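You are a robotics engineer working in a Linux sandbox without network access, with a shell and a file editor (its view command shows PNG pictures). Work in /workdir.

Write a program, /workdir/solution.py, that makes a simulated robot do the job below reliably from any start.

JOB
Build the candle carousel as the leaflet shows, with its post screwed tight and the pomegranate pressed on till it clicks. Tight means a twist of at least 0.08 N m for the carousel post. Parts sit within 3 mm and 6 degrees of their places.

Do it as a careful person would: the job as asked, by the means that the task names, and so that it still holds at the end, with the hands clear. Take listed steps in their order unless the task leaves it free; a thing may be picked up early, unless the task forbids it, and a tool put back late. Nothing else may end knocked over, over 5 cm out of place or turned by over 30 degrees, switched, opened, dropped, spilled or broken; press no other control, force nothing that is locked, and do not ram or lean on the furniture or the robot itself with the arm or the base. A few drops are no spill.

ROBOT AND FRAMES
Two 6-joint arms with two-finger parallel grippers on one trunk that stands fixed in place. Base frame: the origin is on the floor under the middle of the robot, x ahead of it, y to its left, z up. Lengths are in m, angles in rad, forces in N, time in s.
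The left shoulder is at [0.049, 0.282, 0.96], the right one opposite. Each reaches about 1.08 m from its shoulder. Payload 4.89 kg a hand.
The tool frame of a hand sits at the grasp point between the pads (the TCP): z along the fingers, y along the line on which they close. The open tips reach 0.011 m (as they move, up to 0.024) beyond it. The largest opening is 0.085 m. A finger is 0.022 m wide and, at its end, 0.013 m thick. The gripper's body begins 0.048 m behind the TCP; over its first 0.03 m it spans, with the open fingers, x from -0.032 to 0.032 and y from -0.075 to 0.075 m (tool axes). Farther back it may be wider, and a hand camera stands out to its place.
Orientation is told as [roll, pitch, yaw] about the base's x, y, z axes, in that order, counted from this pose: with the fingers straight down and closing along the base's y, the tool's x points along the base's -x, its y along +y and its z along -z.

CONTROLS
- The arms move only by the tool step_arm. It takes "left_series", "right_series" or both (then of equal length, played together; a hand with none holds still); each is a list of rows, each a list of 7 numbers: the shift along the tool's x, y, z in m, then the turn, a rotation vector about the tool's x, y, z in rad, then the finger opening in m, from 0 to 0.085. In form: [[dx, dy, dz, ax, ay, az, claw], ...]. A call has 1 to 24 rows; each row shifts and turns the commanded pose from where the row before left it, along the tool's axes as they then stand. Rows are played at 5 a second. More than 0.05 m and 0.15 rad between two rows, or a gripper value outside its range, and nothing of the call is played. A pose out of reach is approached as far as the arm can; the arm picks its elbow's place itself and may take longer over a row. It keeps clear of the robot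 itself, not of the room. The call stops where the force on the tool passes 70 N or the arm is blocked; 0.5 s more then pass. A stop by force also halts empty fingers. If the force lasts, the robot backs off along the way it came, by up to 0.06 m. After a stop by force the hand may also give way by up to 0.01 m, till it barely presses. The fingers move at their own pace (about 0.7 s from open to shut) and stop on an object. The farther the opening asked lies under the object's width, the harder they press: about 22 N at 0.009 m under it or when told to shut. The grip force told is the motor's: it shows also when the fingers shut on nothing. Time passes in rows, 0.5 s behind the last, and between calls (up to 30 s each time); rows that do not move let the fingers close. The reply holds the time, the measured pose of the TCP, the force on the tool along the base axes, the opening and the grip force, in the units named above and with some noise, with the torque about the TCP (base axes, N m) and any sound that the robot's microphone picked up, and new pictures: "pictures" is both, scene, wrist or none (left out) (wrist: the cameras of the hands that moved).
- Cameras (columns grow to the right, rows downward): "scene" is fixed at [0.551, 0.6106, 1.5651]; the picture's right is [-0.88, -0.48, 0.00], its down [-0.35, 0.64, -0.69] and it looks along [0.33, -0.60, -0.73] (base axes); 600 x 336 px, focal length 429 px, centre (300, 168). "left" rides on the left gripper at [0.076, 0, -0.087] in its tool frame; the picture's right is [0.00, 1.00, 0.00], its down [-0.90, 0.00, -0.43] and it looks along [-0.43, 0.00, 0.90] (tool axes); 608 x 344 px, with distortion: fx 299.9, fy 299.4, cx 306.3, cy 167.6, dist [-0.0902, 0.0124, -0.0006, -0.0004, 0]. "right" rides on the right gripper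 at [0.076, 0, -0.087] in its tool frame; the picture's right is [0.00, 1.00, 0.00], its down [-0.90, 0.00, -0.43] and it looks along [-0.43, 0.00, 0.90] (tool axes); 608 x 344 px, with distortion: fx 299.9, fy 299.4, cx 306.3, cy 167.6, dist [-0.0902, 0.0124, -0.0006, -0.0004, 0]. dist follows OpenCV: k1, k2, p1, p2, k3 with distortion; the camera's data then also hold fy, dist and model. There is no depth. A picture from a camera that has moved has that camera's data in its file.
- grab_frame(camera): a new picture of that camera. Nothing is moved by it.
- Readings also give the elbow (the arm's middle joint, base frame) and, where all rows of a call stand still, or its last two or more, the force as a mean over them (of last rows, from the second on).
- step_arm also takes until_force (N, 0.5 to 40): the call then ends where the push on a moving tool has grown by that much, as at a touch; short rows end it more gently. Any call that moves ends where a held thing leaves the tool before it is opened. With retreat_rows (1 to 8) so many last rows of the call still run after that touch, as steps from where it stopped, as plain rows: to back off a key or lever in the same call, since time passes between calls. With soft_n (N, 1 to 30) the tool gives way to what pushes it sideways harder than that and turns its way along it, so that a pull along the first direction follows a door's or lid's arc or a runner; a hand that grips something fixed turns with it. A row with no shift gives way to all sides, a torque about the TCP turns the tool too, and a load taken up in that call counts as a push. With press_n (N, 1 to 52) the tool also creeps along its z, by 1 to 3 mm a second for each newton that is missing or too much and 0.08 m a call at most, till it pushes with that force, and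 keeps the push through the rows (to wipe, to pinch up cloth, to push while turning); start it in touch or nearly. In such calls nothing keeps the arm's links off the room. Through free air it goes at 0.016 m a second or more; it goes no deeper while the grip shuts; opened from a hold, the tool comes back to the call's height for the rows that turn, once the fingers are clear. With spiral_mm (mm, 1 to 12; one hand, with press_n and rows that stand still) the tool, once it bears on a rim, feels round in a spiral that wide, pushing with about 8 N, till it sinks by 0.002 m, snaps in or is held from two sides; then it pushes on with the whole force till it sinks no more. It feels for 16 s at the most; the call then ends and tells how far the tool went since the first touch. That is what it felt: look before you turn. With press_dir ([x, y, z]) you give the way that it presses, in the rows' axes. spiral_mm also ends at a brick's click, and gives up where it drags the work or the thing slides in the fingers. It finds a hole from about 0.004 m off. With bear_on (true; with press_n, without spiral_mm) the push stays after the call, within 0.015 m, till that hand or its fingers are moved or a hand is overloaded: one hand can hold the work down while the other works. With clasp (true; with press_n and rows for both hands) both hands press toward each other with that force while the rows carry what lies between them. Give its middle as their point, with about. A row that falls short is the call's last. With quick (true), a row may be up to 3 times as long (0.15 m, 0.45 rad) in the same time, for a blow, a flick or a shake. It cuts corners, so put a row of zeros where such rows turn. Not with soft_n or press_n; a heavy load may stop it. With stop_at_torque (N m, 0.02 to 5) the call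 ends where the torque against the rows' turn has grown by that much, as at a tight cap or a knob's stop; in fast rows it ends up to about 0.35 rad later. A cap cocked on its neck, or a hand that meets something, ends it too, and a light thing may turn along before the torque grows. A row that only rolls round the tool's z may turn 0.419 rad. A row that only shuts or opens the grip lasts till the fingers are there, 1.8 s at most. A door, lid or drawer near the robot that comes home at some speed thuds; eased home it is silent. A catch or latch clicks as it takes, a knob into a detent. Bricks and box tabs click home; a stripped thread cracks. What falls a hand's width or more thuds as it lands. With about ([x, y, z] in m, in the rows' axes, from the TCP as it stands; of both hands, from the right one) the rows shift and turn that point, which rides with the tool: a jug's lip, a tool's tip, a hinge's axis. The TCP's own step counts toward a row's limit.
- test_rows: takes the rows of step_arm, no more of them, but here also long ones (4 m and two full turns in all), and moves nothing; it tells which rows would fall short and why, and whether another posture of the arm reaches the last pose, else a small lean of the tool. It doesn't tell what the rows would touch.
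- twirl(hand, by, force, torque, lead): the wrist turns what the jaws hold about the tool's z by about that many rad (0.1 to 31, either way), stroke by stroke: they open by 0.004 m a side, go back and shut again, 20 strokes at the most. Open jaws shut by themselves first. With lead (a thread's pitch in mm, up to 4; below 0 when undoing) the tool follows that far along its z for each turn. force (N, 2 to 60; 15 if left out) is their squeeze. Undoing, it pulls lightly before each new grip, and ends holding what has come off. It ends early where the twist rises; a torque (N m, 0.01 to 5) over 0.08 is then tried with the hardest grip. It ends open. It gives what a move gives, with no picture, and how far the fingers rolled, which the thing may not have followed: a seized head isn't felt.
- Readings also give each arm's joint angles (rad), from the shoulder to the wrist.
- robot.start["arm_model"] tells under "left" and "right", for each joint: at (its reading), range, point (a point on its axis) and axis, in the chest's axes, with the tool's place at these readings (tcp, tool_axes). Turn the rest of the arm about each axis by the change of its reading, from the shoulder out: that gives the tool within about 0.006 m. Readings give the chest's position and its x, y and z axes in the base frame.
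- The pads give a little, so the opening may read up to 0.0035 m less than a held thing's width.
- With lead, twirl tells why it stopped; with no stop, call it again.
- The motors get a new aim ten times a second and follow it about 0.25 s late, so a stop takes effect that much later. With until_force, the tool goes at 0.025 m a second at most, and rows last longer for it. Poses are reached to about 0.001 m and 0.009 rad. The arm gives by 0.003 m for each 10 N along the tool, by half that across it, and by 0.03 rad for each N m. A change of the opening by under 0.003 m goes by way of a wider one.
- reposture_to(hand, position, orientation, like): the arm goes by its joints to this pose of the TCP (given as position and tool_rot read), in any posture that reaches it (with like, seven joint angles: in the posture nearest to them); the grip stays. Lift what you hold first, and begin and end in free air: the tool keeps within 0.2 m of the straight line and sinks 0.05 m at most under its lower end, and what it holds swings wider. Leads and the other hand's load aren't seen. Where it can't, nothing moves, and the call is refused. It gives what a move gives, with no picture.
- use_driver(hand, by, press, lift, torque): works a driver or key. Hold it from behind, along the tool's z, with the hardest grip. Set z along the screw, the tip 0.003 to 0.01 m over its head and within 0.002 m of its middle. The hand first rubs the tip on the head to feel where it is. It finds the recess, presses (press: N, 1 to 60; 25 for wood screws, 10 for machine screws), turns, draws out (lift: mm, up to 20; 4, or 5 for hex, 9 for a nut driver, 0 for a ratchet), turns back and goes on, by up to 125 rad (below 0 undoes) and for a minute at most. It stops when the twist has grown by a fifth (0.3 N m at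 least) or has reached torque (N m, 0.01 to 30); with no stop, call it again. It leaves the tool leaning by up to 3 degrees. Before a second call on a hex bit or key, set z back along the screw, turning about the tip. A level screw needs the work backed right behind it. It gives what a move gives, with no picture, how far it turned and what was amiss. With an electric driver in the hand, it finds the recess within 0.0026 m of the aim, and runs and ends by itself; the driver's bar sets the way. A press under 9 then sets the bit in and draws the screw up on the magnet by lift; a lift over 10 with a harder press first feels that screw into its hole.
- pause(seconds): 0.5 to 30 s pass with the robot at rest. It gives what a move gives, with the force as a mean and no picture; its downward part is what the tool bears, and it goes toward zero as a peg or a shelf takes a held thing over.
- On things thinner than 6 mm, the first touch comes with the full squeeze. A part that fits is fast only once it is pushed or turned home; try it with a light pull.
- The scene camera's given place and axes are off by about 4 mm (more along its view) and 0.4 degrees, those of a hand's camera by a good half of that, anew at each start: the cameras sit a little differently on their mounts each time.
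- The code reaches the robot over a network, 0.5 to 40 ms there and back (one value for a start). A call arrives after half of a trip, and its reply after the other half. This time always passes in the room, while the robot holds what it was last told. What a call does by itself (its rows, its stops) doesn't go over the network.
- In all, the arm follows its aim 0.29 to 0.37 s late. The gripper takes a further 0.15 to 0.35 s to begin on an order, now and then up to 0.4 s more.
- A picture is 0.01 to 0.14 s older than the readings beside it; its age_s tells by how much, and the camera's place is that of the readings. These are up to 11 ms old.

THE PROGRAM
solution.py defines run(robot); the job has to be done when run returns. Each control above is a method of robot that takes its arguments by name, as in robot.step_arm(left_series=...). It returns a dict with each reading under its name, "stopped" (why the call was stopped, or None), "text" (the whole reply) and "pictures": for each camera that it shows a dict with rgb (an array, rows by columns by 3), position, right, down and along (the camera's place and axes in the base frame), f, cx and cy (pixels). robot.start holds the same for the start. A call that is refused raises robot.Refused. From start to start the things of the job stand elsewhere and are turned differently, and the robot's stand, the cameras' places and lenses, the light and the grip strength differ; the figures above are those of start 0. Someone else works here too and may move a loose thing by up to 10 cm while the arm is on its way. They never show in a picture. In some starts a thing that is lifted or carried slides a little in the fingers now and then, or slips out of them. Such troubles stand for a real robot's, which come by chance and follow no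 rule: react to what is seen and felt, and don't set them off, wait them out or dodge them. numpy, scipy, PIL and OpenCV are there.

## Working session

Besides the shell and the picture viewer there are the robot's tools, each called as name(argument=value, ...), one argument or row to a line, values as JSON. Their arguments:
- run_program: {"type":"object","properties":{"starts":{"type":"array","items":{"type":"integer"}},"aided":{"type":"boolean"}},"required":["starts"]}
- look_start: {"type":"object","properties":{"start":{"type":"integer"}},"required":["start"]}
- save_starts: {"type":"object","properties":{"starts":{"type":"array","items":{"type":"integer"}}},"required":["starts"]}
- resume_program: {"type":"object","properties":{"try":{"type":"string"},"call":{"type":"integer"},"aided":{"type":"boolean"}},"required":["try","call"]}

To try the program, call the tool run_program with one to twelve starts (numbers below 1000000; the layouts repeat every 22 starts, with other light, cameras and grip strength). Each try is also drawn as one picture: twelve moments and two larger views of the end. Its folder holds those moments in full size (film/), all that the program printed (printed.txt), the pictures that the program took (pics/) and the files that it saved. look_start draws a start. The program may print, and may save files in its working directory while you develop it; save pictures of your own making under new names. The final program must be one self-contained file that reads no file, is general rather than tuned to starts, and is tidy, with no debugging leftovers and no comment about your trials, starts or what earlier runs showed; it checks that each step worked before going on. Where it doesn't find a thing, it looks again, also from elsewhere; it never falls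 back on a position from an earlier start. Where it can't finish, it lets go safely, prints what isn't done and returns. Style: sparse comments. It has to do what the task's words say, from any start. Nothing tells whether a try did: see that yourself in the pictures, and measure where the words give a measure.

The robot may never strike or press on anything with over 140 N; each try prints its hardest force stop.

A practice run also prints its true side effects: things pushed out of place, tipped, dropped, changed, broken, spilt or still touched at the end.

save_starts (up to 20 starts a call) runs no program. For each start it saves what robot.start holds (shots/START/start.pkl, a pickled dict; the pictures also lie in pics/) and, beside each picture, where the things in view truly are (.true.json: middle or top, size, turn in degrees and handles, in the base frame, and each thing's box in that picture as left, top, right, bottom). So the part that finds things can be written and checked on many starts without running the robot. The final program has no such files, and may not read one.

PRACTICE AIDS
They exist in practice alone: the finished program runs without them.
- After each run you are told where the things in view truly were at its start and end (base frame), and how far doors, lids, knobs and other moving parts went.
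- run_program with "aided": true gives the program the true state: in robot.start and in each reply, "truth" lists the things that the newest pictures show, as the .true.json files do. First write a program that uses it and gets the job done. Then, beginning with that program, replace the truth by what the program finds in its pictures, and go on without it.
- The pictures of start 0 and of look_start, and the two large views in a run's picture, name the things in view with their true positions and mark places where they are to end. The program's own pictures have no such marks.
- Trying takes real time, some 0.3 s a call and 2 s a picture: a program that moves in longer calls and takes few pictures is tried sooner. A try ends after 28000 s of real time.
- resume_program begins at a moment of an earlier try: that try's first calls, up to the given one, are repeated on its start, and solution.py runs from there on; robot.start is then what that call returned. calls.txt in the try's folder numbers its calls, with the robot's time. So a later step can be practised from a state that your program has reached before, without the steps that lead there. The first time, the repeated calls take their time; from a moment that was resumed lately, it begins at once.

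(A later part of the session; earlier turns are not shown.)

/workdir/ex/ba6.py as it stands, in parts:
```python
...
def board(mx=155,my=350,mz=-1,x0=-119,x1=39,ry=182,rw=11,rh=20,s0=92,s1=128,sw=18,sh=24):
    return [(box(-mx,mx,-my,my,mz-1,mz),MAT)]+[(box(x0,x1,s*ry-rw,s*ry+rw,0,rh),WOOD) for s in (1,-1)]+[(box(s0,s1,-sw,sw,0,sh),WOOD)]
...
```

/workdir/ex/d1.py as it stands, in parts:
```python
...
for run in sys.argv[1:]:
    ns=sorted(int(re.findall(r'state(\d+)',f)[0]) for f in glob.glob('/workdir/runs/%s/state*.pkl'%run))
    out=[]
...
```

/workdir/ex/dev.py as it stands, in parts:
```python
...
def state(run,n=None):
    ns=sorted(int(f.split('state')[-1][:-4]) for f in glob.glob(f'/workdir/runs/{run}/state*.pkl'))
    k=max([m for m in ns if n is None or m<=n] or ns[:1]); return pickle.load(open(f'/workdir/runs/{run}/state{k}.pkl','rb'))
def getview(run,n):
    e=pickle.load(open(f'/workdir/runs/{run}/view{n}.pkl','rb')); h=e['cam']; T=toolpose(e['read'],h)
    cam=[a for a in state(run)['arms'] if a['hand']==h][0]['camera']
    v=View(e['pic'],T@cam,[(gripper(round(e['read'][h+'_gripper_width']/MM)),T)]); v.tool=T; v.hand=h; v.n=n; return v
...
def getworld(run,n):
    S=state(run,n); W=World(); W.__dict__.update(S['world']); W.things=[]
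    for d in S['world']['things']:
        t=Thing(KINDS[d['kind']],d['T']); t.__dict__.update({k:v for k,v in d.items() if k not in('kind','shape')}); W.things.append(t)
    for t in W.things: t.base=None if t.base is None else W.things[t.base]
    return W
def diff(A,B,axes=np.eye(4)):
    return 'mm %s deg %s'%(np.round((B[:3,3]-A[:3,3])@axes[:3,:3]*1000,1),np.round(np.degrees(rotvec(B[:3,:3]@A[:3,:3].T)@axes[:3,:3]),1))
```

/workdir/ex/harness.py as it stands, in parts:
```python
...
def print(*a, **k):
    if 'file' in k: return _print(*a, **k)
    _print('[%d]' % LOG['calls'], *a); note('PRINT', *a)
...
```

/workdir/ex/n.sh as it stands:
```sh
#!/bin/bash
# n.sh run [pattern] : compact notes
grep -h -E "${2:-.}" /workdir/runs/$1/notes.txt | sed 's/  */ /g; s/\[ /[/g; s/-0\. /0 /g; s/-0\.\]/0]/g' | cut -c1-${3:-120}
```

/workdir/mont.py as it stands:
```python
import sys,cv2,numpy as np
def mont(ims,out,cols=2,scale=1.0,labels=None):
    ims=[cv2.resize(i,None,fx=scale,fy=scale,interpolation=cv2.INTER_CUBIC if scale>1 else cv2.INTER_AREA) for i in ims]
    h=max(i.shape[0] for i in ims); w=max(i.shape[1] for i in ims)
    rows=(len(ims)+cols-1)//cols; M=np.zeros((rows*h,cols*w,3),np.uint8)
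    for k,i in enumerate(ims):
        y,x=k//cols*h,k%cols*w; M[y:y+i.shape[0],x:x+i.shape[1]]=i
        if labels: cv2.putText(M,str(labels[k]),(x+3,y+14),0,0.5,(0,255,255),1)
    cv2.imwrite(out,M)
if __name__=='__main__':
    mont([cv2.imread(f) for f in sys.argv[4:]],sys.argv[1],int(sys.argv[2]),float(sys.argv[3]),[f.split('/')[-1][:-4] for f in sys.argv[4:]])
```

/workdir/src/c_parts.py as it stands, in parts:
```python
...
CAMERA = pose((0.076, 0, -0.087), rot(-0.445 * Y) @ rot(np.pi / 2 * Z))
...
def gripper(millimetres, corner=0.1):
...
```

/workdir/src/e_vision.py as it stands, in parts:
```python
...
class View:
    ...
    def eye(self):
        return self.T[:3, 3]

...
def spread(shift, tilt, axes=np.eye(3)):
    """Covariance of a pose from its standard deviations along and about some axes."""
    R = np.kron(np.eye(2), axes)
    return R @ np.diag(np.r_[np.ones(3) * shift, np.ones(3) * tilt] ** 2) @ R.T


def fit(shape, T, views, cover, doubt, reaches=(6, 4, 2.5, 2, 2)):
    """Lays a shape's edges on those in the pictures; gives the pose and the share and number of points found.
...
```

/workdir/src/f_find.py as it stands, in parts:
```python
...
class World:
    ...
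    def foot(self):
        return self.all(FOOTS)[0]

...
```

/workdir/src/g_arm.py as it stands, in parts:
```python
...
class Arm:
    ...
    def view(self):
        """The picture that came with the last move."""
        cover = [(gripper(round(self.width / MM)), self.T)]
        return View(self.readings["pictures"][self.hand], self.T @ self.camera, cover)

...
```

run_program(
  starts=[44,45,46,47,48,49,50,51,52,53,54],
)

```text
start 44: the program ran to its end; ended at 741 s after 253 calls; force stops 0; side effects: none; picture: runs/023_start44/film.png
truly, at the start (base frame, m): red tealight middle [0.936, 0.156, 0.751], turned 103.0 degrees; red tealight middle [0.881, 0.261, 0.751], turned 13.0 degrees; red tealight middle [0.883, -0.153, 0.751], turned 9.0 degrees; red tealight middle [0.843, -0.327, 0.751], turned 16.0 degrees; slotted wooden hub middle [0.908, 0.068, 0.748], turned 21.0 degrees; melon vane middle [0.708, 0.122, 0.748], turned -76.0 degrees; melon vane middle [0.748, 0.231, 0.748], turned -46.0 degrees; melon vane middle [1.035, 0.288, 0.739], turned 114.0 degrees; melon vane middle [0.967, -0.292, 0.743], turned 172.0 degrees; melon vane middle [0.743, -0.346, 0.748], turned 21.0 degrees; melon vane middle [0.965, -0.212, 0.743], turned 169.0 degrees; carousel post middle [0.945, -0.02, 0.817], turned 0.0 degrees; pomegranate finial middle [0.801, 0.099, 0.765], turned -85.0 degrees; marble carousel foot middle [0.78, -0.02, 0.753], turned -90.0 degrees; carousel board middle [0.835, -0.02, 0.746], turned -90.0 degrees
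truly, at the end (base frame, m): red tealight middle [0.743, 0.016, 0.769], turned 118.0 degrees; red tealight middle [0.815, 0.016, 0.769], turned -80.0 degrees; red tealight middle [0.742, -0.054, 0.769], turned -15.0 degrees; red tealight middle [0.814, -0.056, 0.769], turned 100.0 degrees; slotted wooden hub middle [0.779, -0.02, 0.891], turned 28.0 degrees; melon vane middle [0.735, 0.008, 0.903], turned 148.0 degrees; melon vane middle [0.777, -0.072, 0.903], turned -92.0 degrees; melon vane middle [0.825, 0.003, 0.903], turned 28.0 degrees; melon vane middle [0.822, -0.048, 0.903], turned -32.0 degrees; melon vane middle [0.781, 0.031, 0.903], turned 88.0 degrees; melon vane middle [0.733, -0.043, 0.903], turned -153.0 degrees; carousel post middle [0.779, -0.02, 0.835], turned -5.0 degrees; pomegranate finial middle [0.817, 0.063, 0.751], turned -128.0 degrees
[251] a pomegranate slipped out of the fingers
[252] no grip suits a pomegranate
[252] no grip suits a pomegranate
[252] no grip suits a pomegranate
[252] no grip suits a pomegranate
[252] no grip suits a pomegranate
[252] no grip suits a pomegranate
[252] no grip suits a pomegranate
[253] Not done: pomegranate.
[253] cpu 136 s, time 740.6

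start 45: the program ran to its end; ended at 749 s after 245 calls; force stops 0; side effects: none; picture: runs/023_start45/film.png
truly, at the start (base frame, m): red tealight middle [0.902, 0.375, 0.751], turned -27.0 degrees; red tealight middle [0.837, 0.339, 0.751], turned 58.0 degrees; red tealight middle [0.668, -0.226, 0.751], turned 129.0 degrees; red tealight middle [0.753, -0.099, 0.751], turned 67.0 degrees; slotted wooden hub middle [0.914, 0.132, 0.748], turned -85.0 degrees; melon vane middle [0.921, 0.214, 0.745], turned -2.0 degrees; melon vane middle [0.728, 0.149, 0.748], turned -2.0 degrees; melon vane middle [0.81, 0.246, 0.759], turned 90.0 degrees; melon vane middle [0.642, -0.112, 0.755], turned -62.0 degrees; melon vane middle [0.745, -0.186, 0.759], turned -90.0 degrees; melon vane middle [0.775, -0.292, 0.748], turned -23.0 degrees; carousel post middle [0.895, 0.03, 0.817], turned 0.0 degrees; pomegranate finial middle [0.899, -0.141, 0.765], turned 80.0 degrees; marble carousel foot middle [0.73, 0.03, 0.753], turned -90.0 degrees; carousel board middle [0.785, 0.03, 0.746], turned -90.0 degrees
truly, at the end (base frame, m): red tealight middle [0.767, -0.006, 0.769], turned -114.0 degrees; red tealight middle [0.767, 0.066, 0.769], turned 57.0 degrees; red tealight middle [0.693, -0.006, 0.769], turned -177.0 degrees; red tealight middle [0.693, 0.066, 0.769], turned 125.0 degrees; slotted wooden hub middle [0.73, 0.03, 0.891], turned -86.0 degrees; melon vane middle [0.776, 0.008, 0.903], turned -25.0 degrees; melon vane middle [0.683, 0.053, 0.903], turned 154.0 degrees; melon vane middle [0.687, 0.001, 0.903], turned -146.0 degrees; melon vane middle [0.733, -0.021, 0.903], turned -86.0 degrees; melon vane middle [0.772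, 0.059, 0.903], turned 34.0 degrees; melon vane middle [0.726, 0.082, 0.903], turned 94.0 degrees; carousel post middle [0.73, 0.03, 0.835], turned 1.0 degrees; pomegranate finial middle [0.73, 0.03, 0.929], turned 101.0 degrees
[245] The carousel is built.
[245] cpu 143 s, time 748.7

start 46: the program ran to its end; ended at 912 s after 335 calls; force stops 0; side effects: none; picture: runs/023_start46/film.png
truly, at the start (base frame, m): red tealight middle [0.881, 0.095, 0.751], turned -161.0 degrees; red tealight middle [0.761, -0.085, 0.751], turned 165.0 degrees; red tealight middle [0.919, -0.161, 0.751], turned 174.0 degrees; red tealight middle [0.807, -0.301, 0.751], turned 175.0 degrees; slotted wooden hub middle [0.774, 0.347, 0.748], turned -52.0 degrees; melon vane middle [0.612, 0.17, 0.741], turned 65.0 degrees; melon vane middle [0.954, 0.353, 0.744], turned -41.0 degrees; melon vane middle [0.732, 0.158, 0.748], turned 11.0 degrees; melon vane middle [0.729, -0.277, 0.748], turned 92.0 degrees; melon vane middle [0.679, -0.184, 0.748], turned -29.0 degrees; melon vane middle [0.894, -0.068, 0.748], turned 163.0 degrees; carousel post middle [0.895, 0.03, 0.817], turned 0.0 degrees; pomegranate finial middle [0.648, -0.076, 0.765], turned 73.0 degrees; marble carousel foot middle [0.73, 0.03, 0.753], turned -90.0 degrees; carousel board middle [0.785, 0.03, 0.746], turned -90.0 degrees
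truly, at the end (base frame, m): red tealight middle [0.694, -0.005, 0.769], turned -131.0 degrees; red tealight middle [0.696, 0.067, 0.769], turned -159.0 degrees; red tealight middle [0.766, -0.008, 0.769], turned -101.0 degrees; red tealight middle [0.768, 0.065, 0.769], turned -85.0 degrees; slotted wooden hub middle [0.731, 0.03, 0.891], turned -67.0 degrees; melon vane middle [0.762, 0.071, 0.903], turned 53.0 degrees; melon vane middle [0.782, 0.023, 0.903], turned -7.0 degrees; melon vane middle [0.68, 0.037, 0.903], turned 173.0 degrees; melon vane middle [0.712, 0.078, 0.903], turned 113.0 degrees; melon vane middle [0.7, -0.011, 0.903], turned -127.0 degrees; melon vane middle [0.75, -0.018, 0.903], turned -67.0 degrees; carousel post middle [0.731, 0.03, 0.835], turned -2.0 degrees; pomegranate finial middle [0.731, 0.03, 0.929], turned 42.0 degrees
[292] the vane didn't go in
[335] The carousel is built.
[335] cpu 171 s, time 912.4

start 47: the program ran to its end; ended at 819 s after 286 calls; force stops 0; side effects: none; picture: runs/023_start47/film.png
truly, at the start (base frame, m): red tealight middle [0.711, 0.162, 0.751], turned 103.0 degrees; red tealight middle [0.787, 0.178, 0.751], turned -37.0 degrees; red tealight middle [0.808, -0.118, 0.751], turned 27.0 degrees; red tealight middle [0.834, -0.212, 0.751], turned -154.0 degrees; slotted wooden hub middle [0.893, -0.046, 0.748], turned 110.0 degrees; melon vane middle [0.678, 0.348, 0.748], turned -57.0 degrees; melon vane middle [0.791, 0.281, 0.748], turned 148.0 degrees; melon vane middle [0.917, 0.346, 0.746], turned -7.0 degrees; melon vane middle [0.637, -0.151, 0.748], turned -103.0 degrees; melon vane middle [0.913, -0.25, 0.743], turned 174.0 degrees; melon vane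 middle [0.842, -0.336, 0.743], turned 125.0 degrees; carousel post middle [0.895, 0.03, 0.817], turned 0.0 degrees; pomegranate finial middle [0.775, -0.173, 0.765], turned -97.0 degrees; marble carousel foot middle [0.73, 0.03, 0.753], turned -90.0 degrees; carousel board middle [0.785, 0.03, 0.746], turned -90.0 degrees
truly, at the end (base frame, m): red tealight middle [0.768, 0.065, 0.769], turned 154.0 degrees; red tealight middle [0.696, 0.068, 0.769], turned 34.0 degrees; red tealight middle [0.692, -0.004, 0.769], turned -40.0 degrees; red tealight middle [0.765, -0.007, 0.769], turned -170.0 degrees; slotted wooden hub middle [0.73, 0.031, 0.891], turned 127.0 degrees; melon vane middle [0.76, -0.011, 0.903], turned -53.0 degrees; melon vane middle [0.75, 0.078, 0.903], turned 67.0 degrees; melon vane middle [0.7, 0.072, 0.903], turned 127.0 degrees; melon vane middle [0.679, 0.025, 0.903], turned -173.0 degrees; melon vane middle [0.709, -0.016, 0.903], turned -113.0 degrees; melon vane middle [0.781, 0.036, 0.903], turned 7.0 degrees; carousel post middle [0.73, 0.031, 0.835], turned 4.0 degrees; pomegranate finial middle [0.73, 0.031, 0.929], turned 177.0 degrees
[230] a vane slipped out of the fingers
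[270] the hub isn't seen where it was
[273] the hub isn't seen where it was
[286] The carousel is built.
[286] cpu 145 s, time 819.3

start 48: the program ran to its end; ended at 788 s after 276 calls; force stops 0; side effects: none; picture: runs/023_start48/film.png
truly, at the start (base frame, m): red tealight middle [0.905, 0.291, 0.747], turned 88.0 degrees; red tealight middle [0.813, 0.244, 0.751], turned 99.0 degrees; red tealight middle [0.947, -0.413, 0.749], turned 17.0 degrees; red tealight middle [0.882, -0.313, 0.751], turned 33.0 degrees; slotted wooden hub middle [0.862, -0.005, 0.748], turned 16.0 degrees; melon vane middle [0.651, 0.172, 0.746], turned -157.0 degrees; melon vane middle [0.917, 0.136, 0.747], turned 23.0 degrees; melon vane middle [0.81, 0.146, 0.759], turned 90.0 degrees; melon vane middle [0.642, -0.269, 0.743], turned -44.0 degrees; melon vane middle [0.893, -0.198, 0.748], turned 74.0 degrees; melon vane middle [0.759, -0.403, 0.743], turned 38.0 degrees; carousel post middle [0.895, -0.07, 0.817], turned 0.0 degrees; pomegranate finial middle [0.873, -0.118, 0.765], turned -103.0 degrees; marble carousel foot middle [0.73, -0.07, 0.753], turned -90.0 degrees; carousel board middle [0.785, -0.07, 0.746], turned -90.0 degrees
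truly, at the end (base frame, m): red tealight middle [0.766, -0.033, 0.769], turned -94.0 degrees; red tealight middle [0.693, -0.034, 0.769], turned 106.0 degrees; red tealight middle [0.765, -0.106, 0.769], turned 96.0 degrees; red tealight middle [0.693, -0.105, 0.769], turned 29.0 degrees; slotted wooden hub middle [0.729, -0.07, 0.891], turned -22.0 degrees; melon vane middle [0.777, -0.09, 0.903], turned -22.0 degrees; melon vane middle [0.735, -0.121, 0.903], turned -82.0 degrees; melon vane middle [0.682, -0.05, 0.903], turned 158.0 degrees; melon vane middle [0.722, -0.019, 0.903], turned 98.0 degrees; melon vane middle [0.688, -0.101, 0.903], turned -142.0 degrees; melon vane middle [0.77, -0.039, 0.903], turned 37.0 degrees; carousel post middle [0.73, -0.07, 0.835], turned -1.0 degrees; pomegranate finial middle [0.73, -0.07, 0.929], turned 155.0 degrees
[276] The carousel is built.
[276] cpu 141 s, time 788.2

start 49: the program ran to its end; ended at 753 s after 259 calls; force stops 0; side effects: none; picture: runs/023_start49/film.png
truly, at the start (base frame, m): red tealight middle [0.702, 0.34, 0.751], turned 91.0 degrees; red tealight middle [0.946, 0.378, 0.749], turned 58.0 degrees; red tealight middle [0.838, 0.015, 0.751], turned 180.0 degrees; red tealight middle [0.884, -0.27, 0.751], turned 45.0 degrees; slotted wooden hub middle [0.916, 0.156, 0.748], turned 145.0 degrees; melon vane middle [0.657, 0.172, 0.748], turned -150.0 degrees; melon vane middle [0.824, 0.373, 0.743], turned -66.0 degrees; melon vane middle [0.868, 0.247, 0.748], turned 176.0 degrees; melon vane middle [0.68, -0.186, 0.759], turned -90.0 degrees; melon vane middle [0.729, -0.285, 0.748], turned -105.0 degrees; melon vane middle [0.738, -0.095, 0.748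], turned 173.0 degrees; carousel post middle [0.895, 0.03, 0.817], turned 0.0 degrees; pomegranate finial middle [0.818, -0.094, 0.765], turned 165.0 degrees; marble carousel foot middle [0.73, 0.03, 0.753], turned -90.0 degrees; carousel board middle [0.785, 0.03, 0.746], turned -90.0 degrees
truly, at the end (base frame, m): red tealight middle [0.77, 0.063, 0.769], turned 78.0 degrees; red tealight middle [0.762, -0.008, 0.769], turned 116.0 degrees; red tealight middle [0.697, 0.068, 0.769], turned -160.0 degrees; red tealight middle [0.691, -0.003, 0.769], turned 43.0 degrees; slotted wooden hub middle [0.73, 0.03, 0.891], turned 134.0 degrees; melon vane middle [0.715, -0.02, 0.903], turned -106.0 degrees; melon vane middle [0.745, 0.079, 0.903], turned 74.0 degrees; melon vane middle [0.68, 0.017, 0.903], turned -166.0 degrees; melon vane middle [0.78, 0.042, 0.903], turned 14.0 degrees; melon vane middle [0.765, -0.007, 0.903], turned -46.0 degrees; melon vane middle [0.695, 0.067, 0.903], turned 134.0 degrees; carousel post middle [0.73, 0.03, 0.835], turned -1.0 degrees; pomegranate finial middle [0.73, 0.03, 0.929], turned 135.0 degrees
[259] The carousel is built.
[259] cpu 134 s, time 752.9

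start 50: the program ran to its end; ended at 735 s after 241 calls; force stops 0; side effects: none; picture: runs/023_start50/film.png
truly, at the start (base frame, m): red tealight middle [0.801, 0.366, 0.751], turned -148.0 degrees; red tealight middle [0.885, 0.396, 0.746], turned 9.0 degrees; red tealight middle [0.817, -0.21, 0.751], turned 12.0 degrees; red tealight middle [0.874, -0.016, 0.751], turned -92.0 degrees; slotted wooden hub middle [0.863, 0.091, 0.748], turned -10.0 degrees; melon vane middle [0.662, 0.163, 0.752], turned 17.0 degrees; melon vane middle [0.723, 0.328, 0.748], turned -8.0 degrees; melon vane middle [0.841, 0.259, 0.748], turned -17.0 degrees; melon vane middle [0.797, -0.275, 0.748], turned 5.0 degrees; melon vane middle [0.642, -0.162, 0.743], turned -65.0 degrees; melon vane middle [0.738, -0.1, 0.748], turned -173.0 degrees; carousel post middle [0.895, 0.03, 0.817], turned 0.0 degrees; pomegranate finial middle [1.028, -0.268, 0.756], turned -40.0 degrees; marble carousel foot middle [0.73, 0.03, 0.753], turned -90.0 degrees; carousel board middle [0.785, 0.03, 0.746], turned -90.0 degrees
truly, at the end (base frame, m): red tealight middle [0.766, 0.066, 0.769], turned -158.0 degrees; red tealight middle [0.693, -0.005, 0.769], turned -89.0 degrees; red tealight middle [0.766, -0.006, 0.769], turned -36.0 degrees; red tealight middle [0.694, 0.067, 0.769], turned -17.0 degrees; slotted wooden hub middle [0.729, 0.031, 0.891], turned -11.0 degrees; melon vane middle [0.763, 0.069, 0.903], turned 49.0 degrees; melon vane middle [0.695, -0.008, 0.903], turned -131.0 degrees; melon vane middle [0.714, 0.08, 0.903], turned 109.0 degrees; melon vane middle [0.78, 0.02, 0.903], turned -11.0 degrees; melon vane middle [0.746, -0.018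, 0.903], turned -71.0 degrees; melon vane middle [0.679, 0.041, 0.903], turned 169.0 degrees; carousel post middle [0.73, 0.03, 0.835], turned 0.0 degrees; pomegranate finial middle [0.73, 0.03, 0.929], turned -46.0 degrees
[241] The carousel is built.
[241] cpu 134 s, time 735.4

start 51: the program ran to its end; ended at 855 s after 291 calls; force stops 0; side effects: none; picture: runs/023_start51/film.png
truly, at the start (base frame, m): red tealight middle [0.903, 0.334, 0.751], turned 79.0 degrees; red tealight middle [0.714, 0.152, 0.751], turned 143.0 degrees; red tealight middle [0.771, -0.093, 0.751], turned 84.0 degrees; red tealight middle [1.007, -0.232, 0.742], turned -99.0 degrees; slotted wooden hub middle [0.863, 0.09, 0.748], turned -155.0 degrees; melon vane middle [0.818, 0.337, 0.748], turned -176.0 degrees; melon vane middle [0.611, 0.255, 0.747], turned 97.0 degrees; melon vane middle [0.866, 0.238, 0.748], turned -132.0 degrees; melon vane middle [0.657, -0.22, 0.743], turned -6.0 degrees; melon vane middle [0.906, -0.071, 0.748], turned -153.0 degrees; melon vane middle [0.81, -0.186, 0.759], turned -90.0 degrees; carousel post middle [0.895, 0.03, 0.817], turned 0.0 degrees; pomegranate finial middle [0.851, -0.307, 0.765], turned -114.0 degrees; marble carousel foot middle [0.73, 0.03, 0.753], turned -90.0 degrees; carousel board middle [0.785, 0.03, 0.746], turned -90.0 degrees
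truly, at the end (base frame, m): red tealight middle [0.693, -0.005, 0.769], turned 75.0 degrees; red tealight middle [0.766, 0.065, 0.769], turned 91.0 degrees; red tealight middle [0.693, 0.066, 0.769], turned 136.0 degrees; red tealight middle [0.765, -0.006, 0.769], turned -48.0 degrees; slotted wooden hub middle [0.729, 0.03, 0.891], turned -138.0 degrees; melon vane middle [0.739, -0.021, 0.903], turned -78.0 degrees; melon vane middle [0.768, 0.063, 0.903], turned 41.0 degrees; melon vane middle [0.68, 0.046, 0.903], turned 162.0 degrees; melon vane middle [0.778, 0.014, 0.903], turned -18.0 degrees; melon vane middle [0.691, -0.005, 0.903], turned -138.0 degrees; melon vane middle [0.718, 0.08, 0.903], turned 102.0 degrees; carousel post middle [0.729, 0.03, 0.835], turned -1.0 degrees; pomegranate finial middle [0.729, 0.03, 0.929], turned -91.0 degrees
[291] The carousel is built.
[291] cpu 154 s, time 854.9

start 52: the program ran to its end; ended at 746 s after 259 calls; force stops 0; side effects: none; picture: runs/023_start52/film.png
truly, at the start (base frame, m): red tealight middle [0.734, 0.163, 0.751], turned 44.0 degrees; red tealight middle [0.848, 0.293, 0.751], turned -47.0 degrees; red tealight middle [0.82, -0.091, 0.751], turned 168.0 degrees; red tealight middle [0.739, -0.091, 0.751], turned 102.0 degrees; slotted wooden hub middle [0.88, 0.166, 0.748], turned 178.0 degrees; melon vane middle [0.873, 0.377, 0.744], turned 96.0 degrees; melon vane middle [0.745, 0.246, 0.759], turned 90.0 degrees; melon vane middle [0.73, 0.338, 0.748], turned 163.0 degrees; melon vane middle [0.641, -0.164, 0.748], turned -83.0 degrees; melon vane middle [0.757, -0.283, 0.748], turned 154.0 degrees; melon vane middle [0.81, -0.186, 0.759], turned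 -90.0 degrees; carousel post middle [0.895, 0.03, 0.817], turned 0.0 degrees; pomegranate finial middle [0.981, -0.313, 0.756], turned -129.0 degrees; marble carousel foot middle [0.73, 0.03, 0.753], turned -90.0 degrees; carousel board middle [0.785, 0.03, 0.746], turned -90.0 degrees
truly, at the end (base frame, m): red tealight middle [0.766, 0.066, 0.769], turned 118.0 degrees; red tealight middle [0.766, -0.007, 0.769], turned -51.0 degrees; red tealight middle [0.694, -0.006, 0.769], turned -160.0 degrees; red tealight middle [0.694, 0.066, 0.769], turned 142.0 degrees; slotted wooden hub middle [0.729, 0.029, 0.891], turned 178.0 degrees; melon vane middle [0.756, 0.073, 0.903], turned 58.0 degrees; melon vane middle [0.706, 0.075, 0.903], turned 118.0 degrees; melon vane middle [0.678, 0.031, 0.903], turned 178.0 degrees; melon vane middle [0.702, -0.014, 0.903], turned -122.0 degrees; melon vane middle [0.753, -0.016, 0.903], turned -62.0 degrees; melon vane middle [0.781, 0.027, 0.903], turned -2.0 degrees; carousel post middle [0.73, 0.03, 0.835], turned 2.0 degrees; pomegranate finial middle [0.73, 0.03, 0.929], turned -99.0 degrees
[259] The carousel is built.
[259] cpu 145 s, time 746.3

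start 53: the program ran to its end; ended at 912 s after 316 calls; force stops 0; side effects: none; picture: runs/023_start53/film.png
truly, at the start (base frame, m): red tealight middle [0.824, 0.259, 0.751], turned -14.0 degrees; red tealight middle [0.986, 0.298, 0.742], turned 67.0 degrees; red tealight middle [0.69, -0.206, 0.751], turned -22.0 degrees; red tealight middle [0.852, -0.104, 0.751], turned -124.0 degrees; slotted wooden hub middle [0.913, 0.36, 0.748], turned -174.0 degrees; melon vane middle [0.646, 0.26, 0.745], turned 142.0 degrees; melon vane middle [0.921, 0.2, 0.748], turned 86.0 degrees; melon vane middle [0.801, 0.37, 0.746], turned 27.0 degrees; melon vane middle [0.684, -0.105, 0.748], turned 136.0 degrees; melon vane middle [0.848, -0.32, 0.749], turned -175.0 degrees; melon vane middle [0.825, -0.2, 0.754], turned 77.0 degrees; carousel post middle [0.895, 0.03, 0.817], turned 0.0 degrees; pomegranate finial middle [0.769, 0.162, 0.765], turned -138.0 degrees; marble carousel foot middle [0.73, 0.03, 0.753], turned -90.0 degrees; carousel board middle [0.785, 0.03, 0.746], turned -90.0 degrees
truly, at the end (base frame, m): red tealight middle [0.766, 0.066, 0.769], turned -47.0 degrees; red tealight middle [0.693, 0.066, 0.769], turned 78.0 degrees; red tealight middle [0.765, -0.005, 0.769], turned -73.0 degrees; red tealight middle [0.692, -0.005, 0.769], turned -130.0 degrees; slotted wooden hub middle [0.729, 0.03, 0.891], turned 142.0 degrees; melon vane middle [0.72, -0.02, 0.903], turned -98.0 degrees; melon vane middle [0.777, 0.049, 0.903], turned 22.0 degrees; melon vane middle [0.736, 0.081, 0.903], turned 82.0 degrees; melon vane middle [0.688, 0.062, 0.903], turned 142.0 degrees; melon vane middle [0.769, -0.002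, 0.903], turned -38.0 degrees; melon vane middle [0.681, 0.012, 0.903], turned -158.0 degrees; carousel post middle [0.729, 0.03, 0.835], turned -4.0 degrees; pomegranate finial middle [0.729, 0.03, 0.929], turned -41.0 degrees
[316] The carousel is built.
[316] cpu 174 s, time 912.2

start 54: the program ran to its end; ended at 1414 s after 451 calls; force stops 0; side effects: none; picture: runs/023_start54/film.png
truly, at the start (base frame, m): red tealight middle [0.725, 0.336, 0.751], turned 46.0 degrees; red tealight middle [0.664, 0.32, 0.751], turned 92.0 degrees; red tealight middle [0.996, -0.199, 0.742], turned 15.0 degrees; red tealight middle [0.926, -0.176, 0.751], turned 52.0 degrees; slotted wooden hub middle [0.68, 0.155, 0.748], turned 15.0 degrees; melon vane middle [0.68, 0.246, 0.759], turned 90.0 degrees; melon vane middle [0.909, 0.296, 0.748], turned 164.0 degrees; melon vane middle [0.81, 0.246, 0.759], turned 90.0 degrees; melon vane middle [0.639, -0.185, 0.747], turned 98.0 degrees; melon vane middle [0.703, -0.299, 0.743], turned 103.0 degrees; melon vane middle [0.808, -0.114, 0.748], turned 132.0 degrees; carousel post middle [0.895, 0.03, 0.817], turned 0.0 degrees; pomegranate finial middle [0.868, -0.273, 0.765], turned -84.0 degrees; marble carousel foot middle [0.73, 0.03, 0.753], turned -90.0 degrees; carousel board middle [0.785, 0.03, 0.746], turned -90.0 degrees
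truly, at the end (base frame, m): red tealight middle [0.766, 0.066, 0.769], turned 39.0 degrees; red tealight middle [0.694, 0.066, 0.769], turned 132.0 degrees; red tealight middle [0.764, -0.007, 0.769], turned 77.0 degrees; red tealight middle [0.692, -0.004, 0.769], turned 45.0 degrees; slotted wooden hub middle [0.729, 0.031, 0.891], turned -2.0 degrees; melon vane middle [0.705, 0.076, 0.903], turned 118.0 degrees; melon vane middle [0.757, 0.074, 0.903], turned 58.0 degrees; melon vane middle [0.678, 0.034, 0.903], turned 178.0 degrees; melon vane middle [0.781, 0.028, 0.903], turned -2.0 degrees; melon vane middle [0.753, -0.015, 0.903], turned -62.0 degrees; melon vane middle [0.702, -0.013, 0.903], turned -122.0 degrees; carousel post middle [0.729, 0.031, 0.835], turned -2.0 degrees; pomegranate finial middle [0.729, 0.031, 0.929], turned -52.0 degrees
[81] the foot isn't seen where it was
[284] the hub isn't seen where it was
[296] the hub isn't seen where it was
[315] the hub isn't seen where it was
[329] the hub isn't seen where it was
[332] the hub isn't seen where it was
[345] the hub isn't seen where it was
[374] a tealight doesn't sit in its place
[384] the fingers closed to 44.2 mm on a tealight
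[390] the fingers closed to 44.0 mm on a tealight
[396] the fingers closed to 44.4 mm on a tealight
[405] the fingers closed to 44.9 mm on a tealight
[411] the fingers closed to 44.8 mm on a tealight
[436] the tealight isn't seen where the fingers should hold it
[451] The carousel is built.
[451] cpu 387 s, time 1413.8
```

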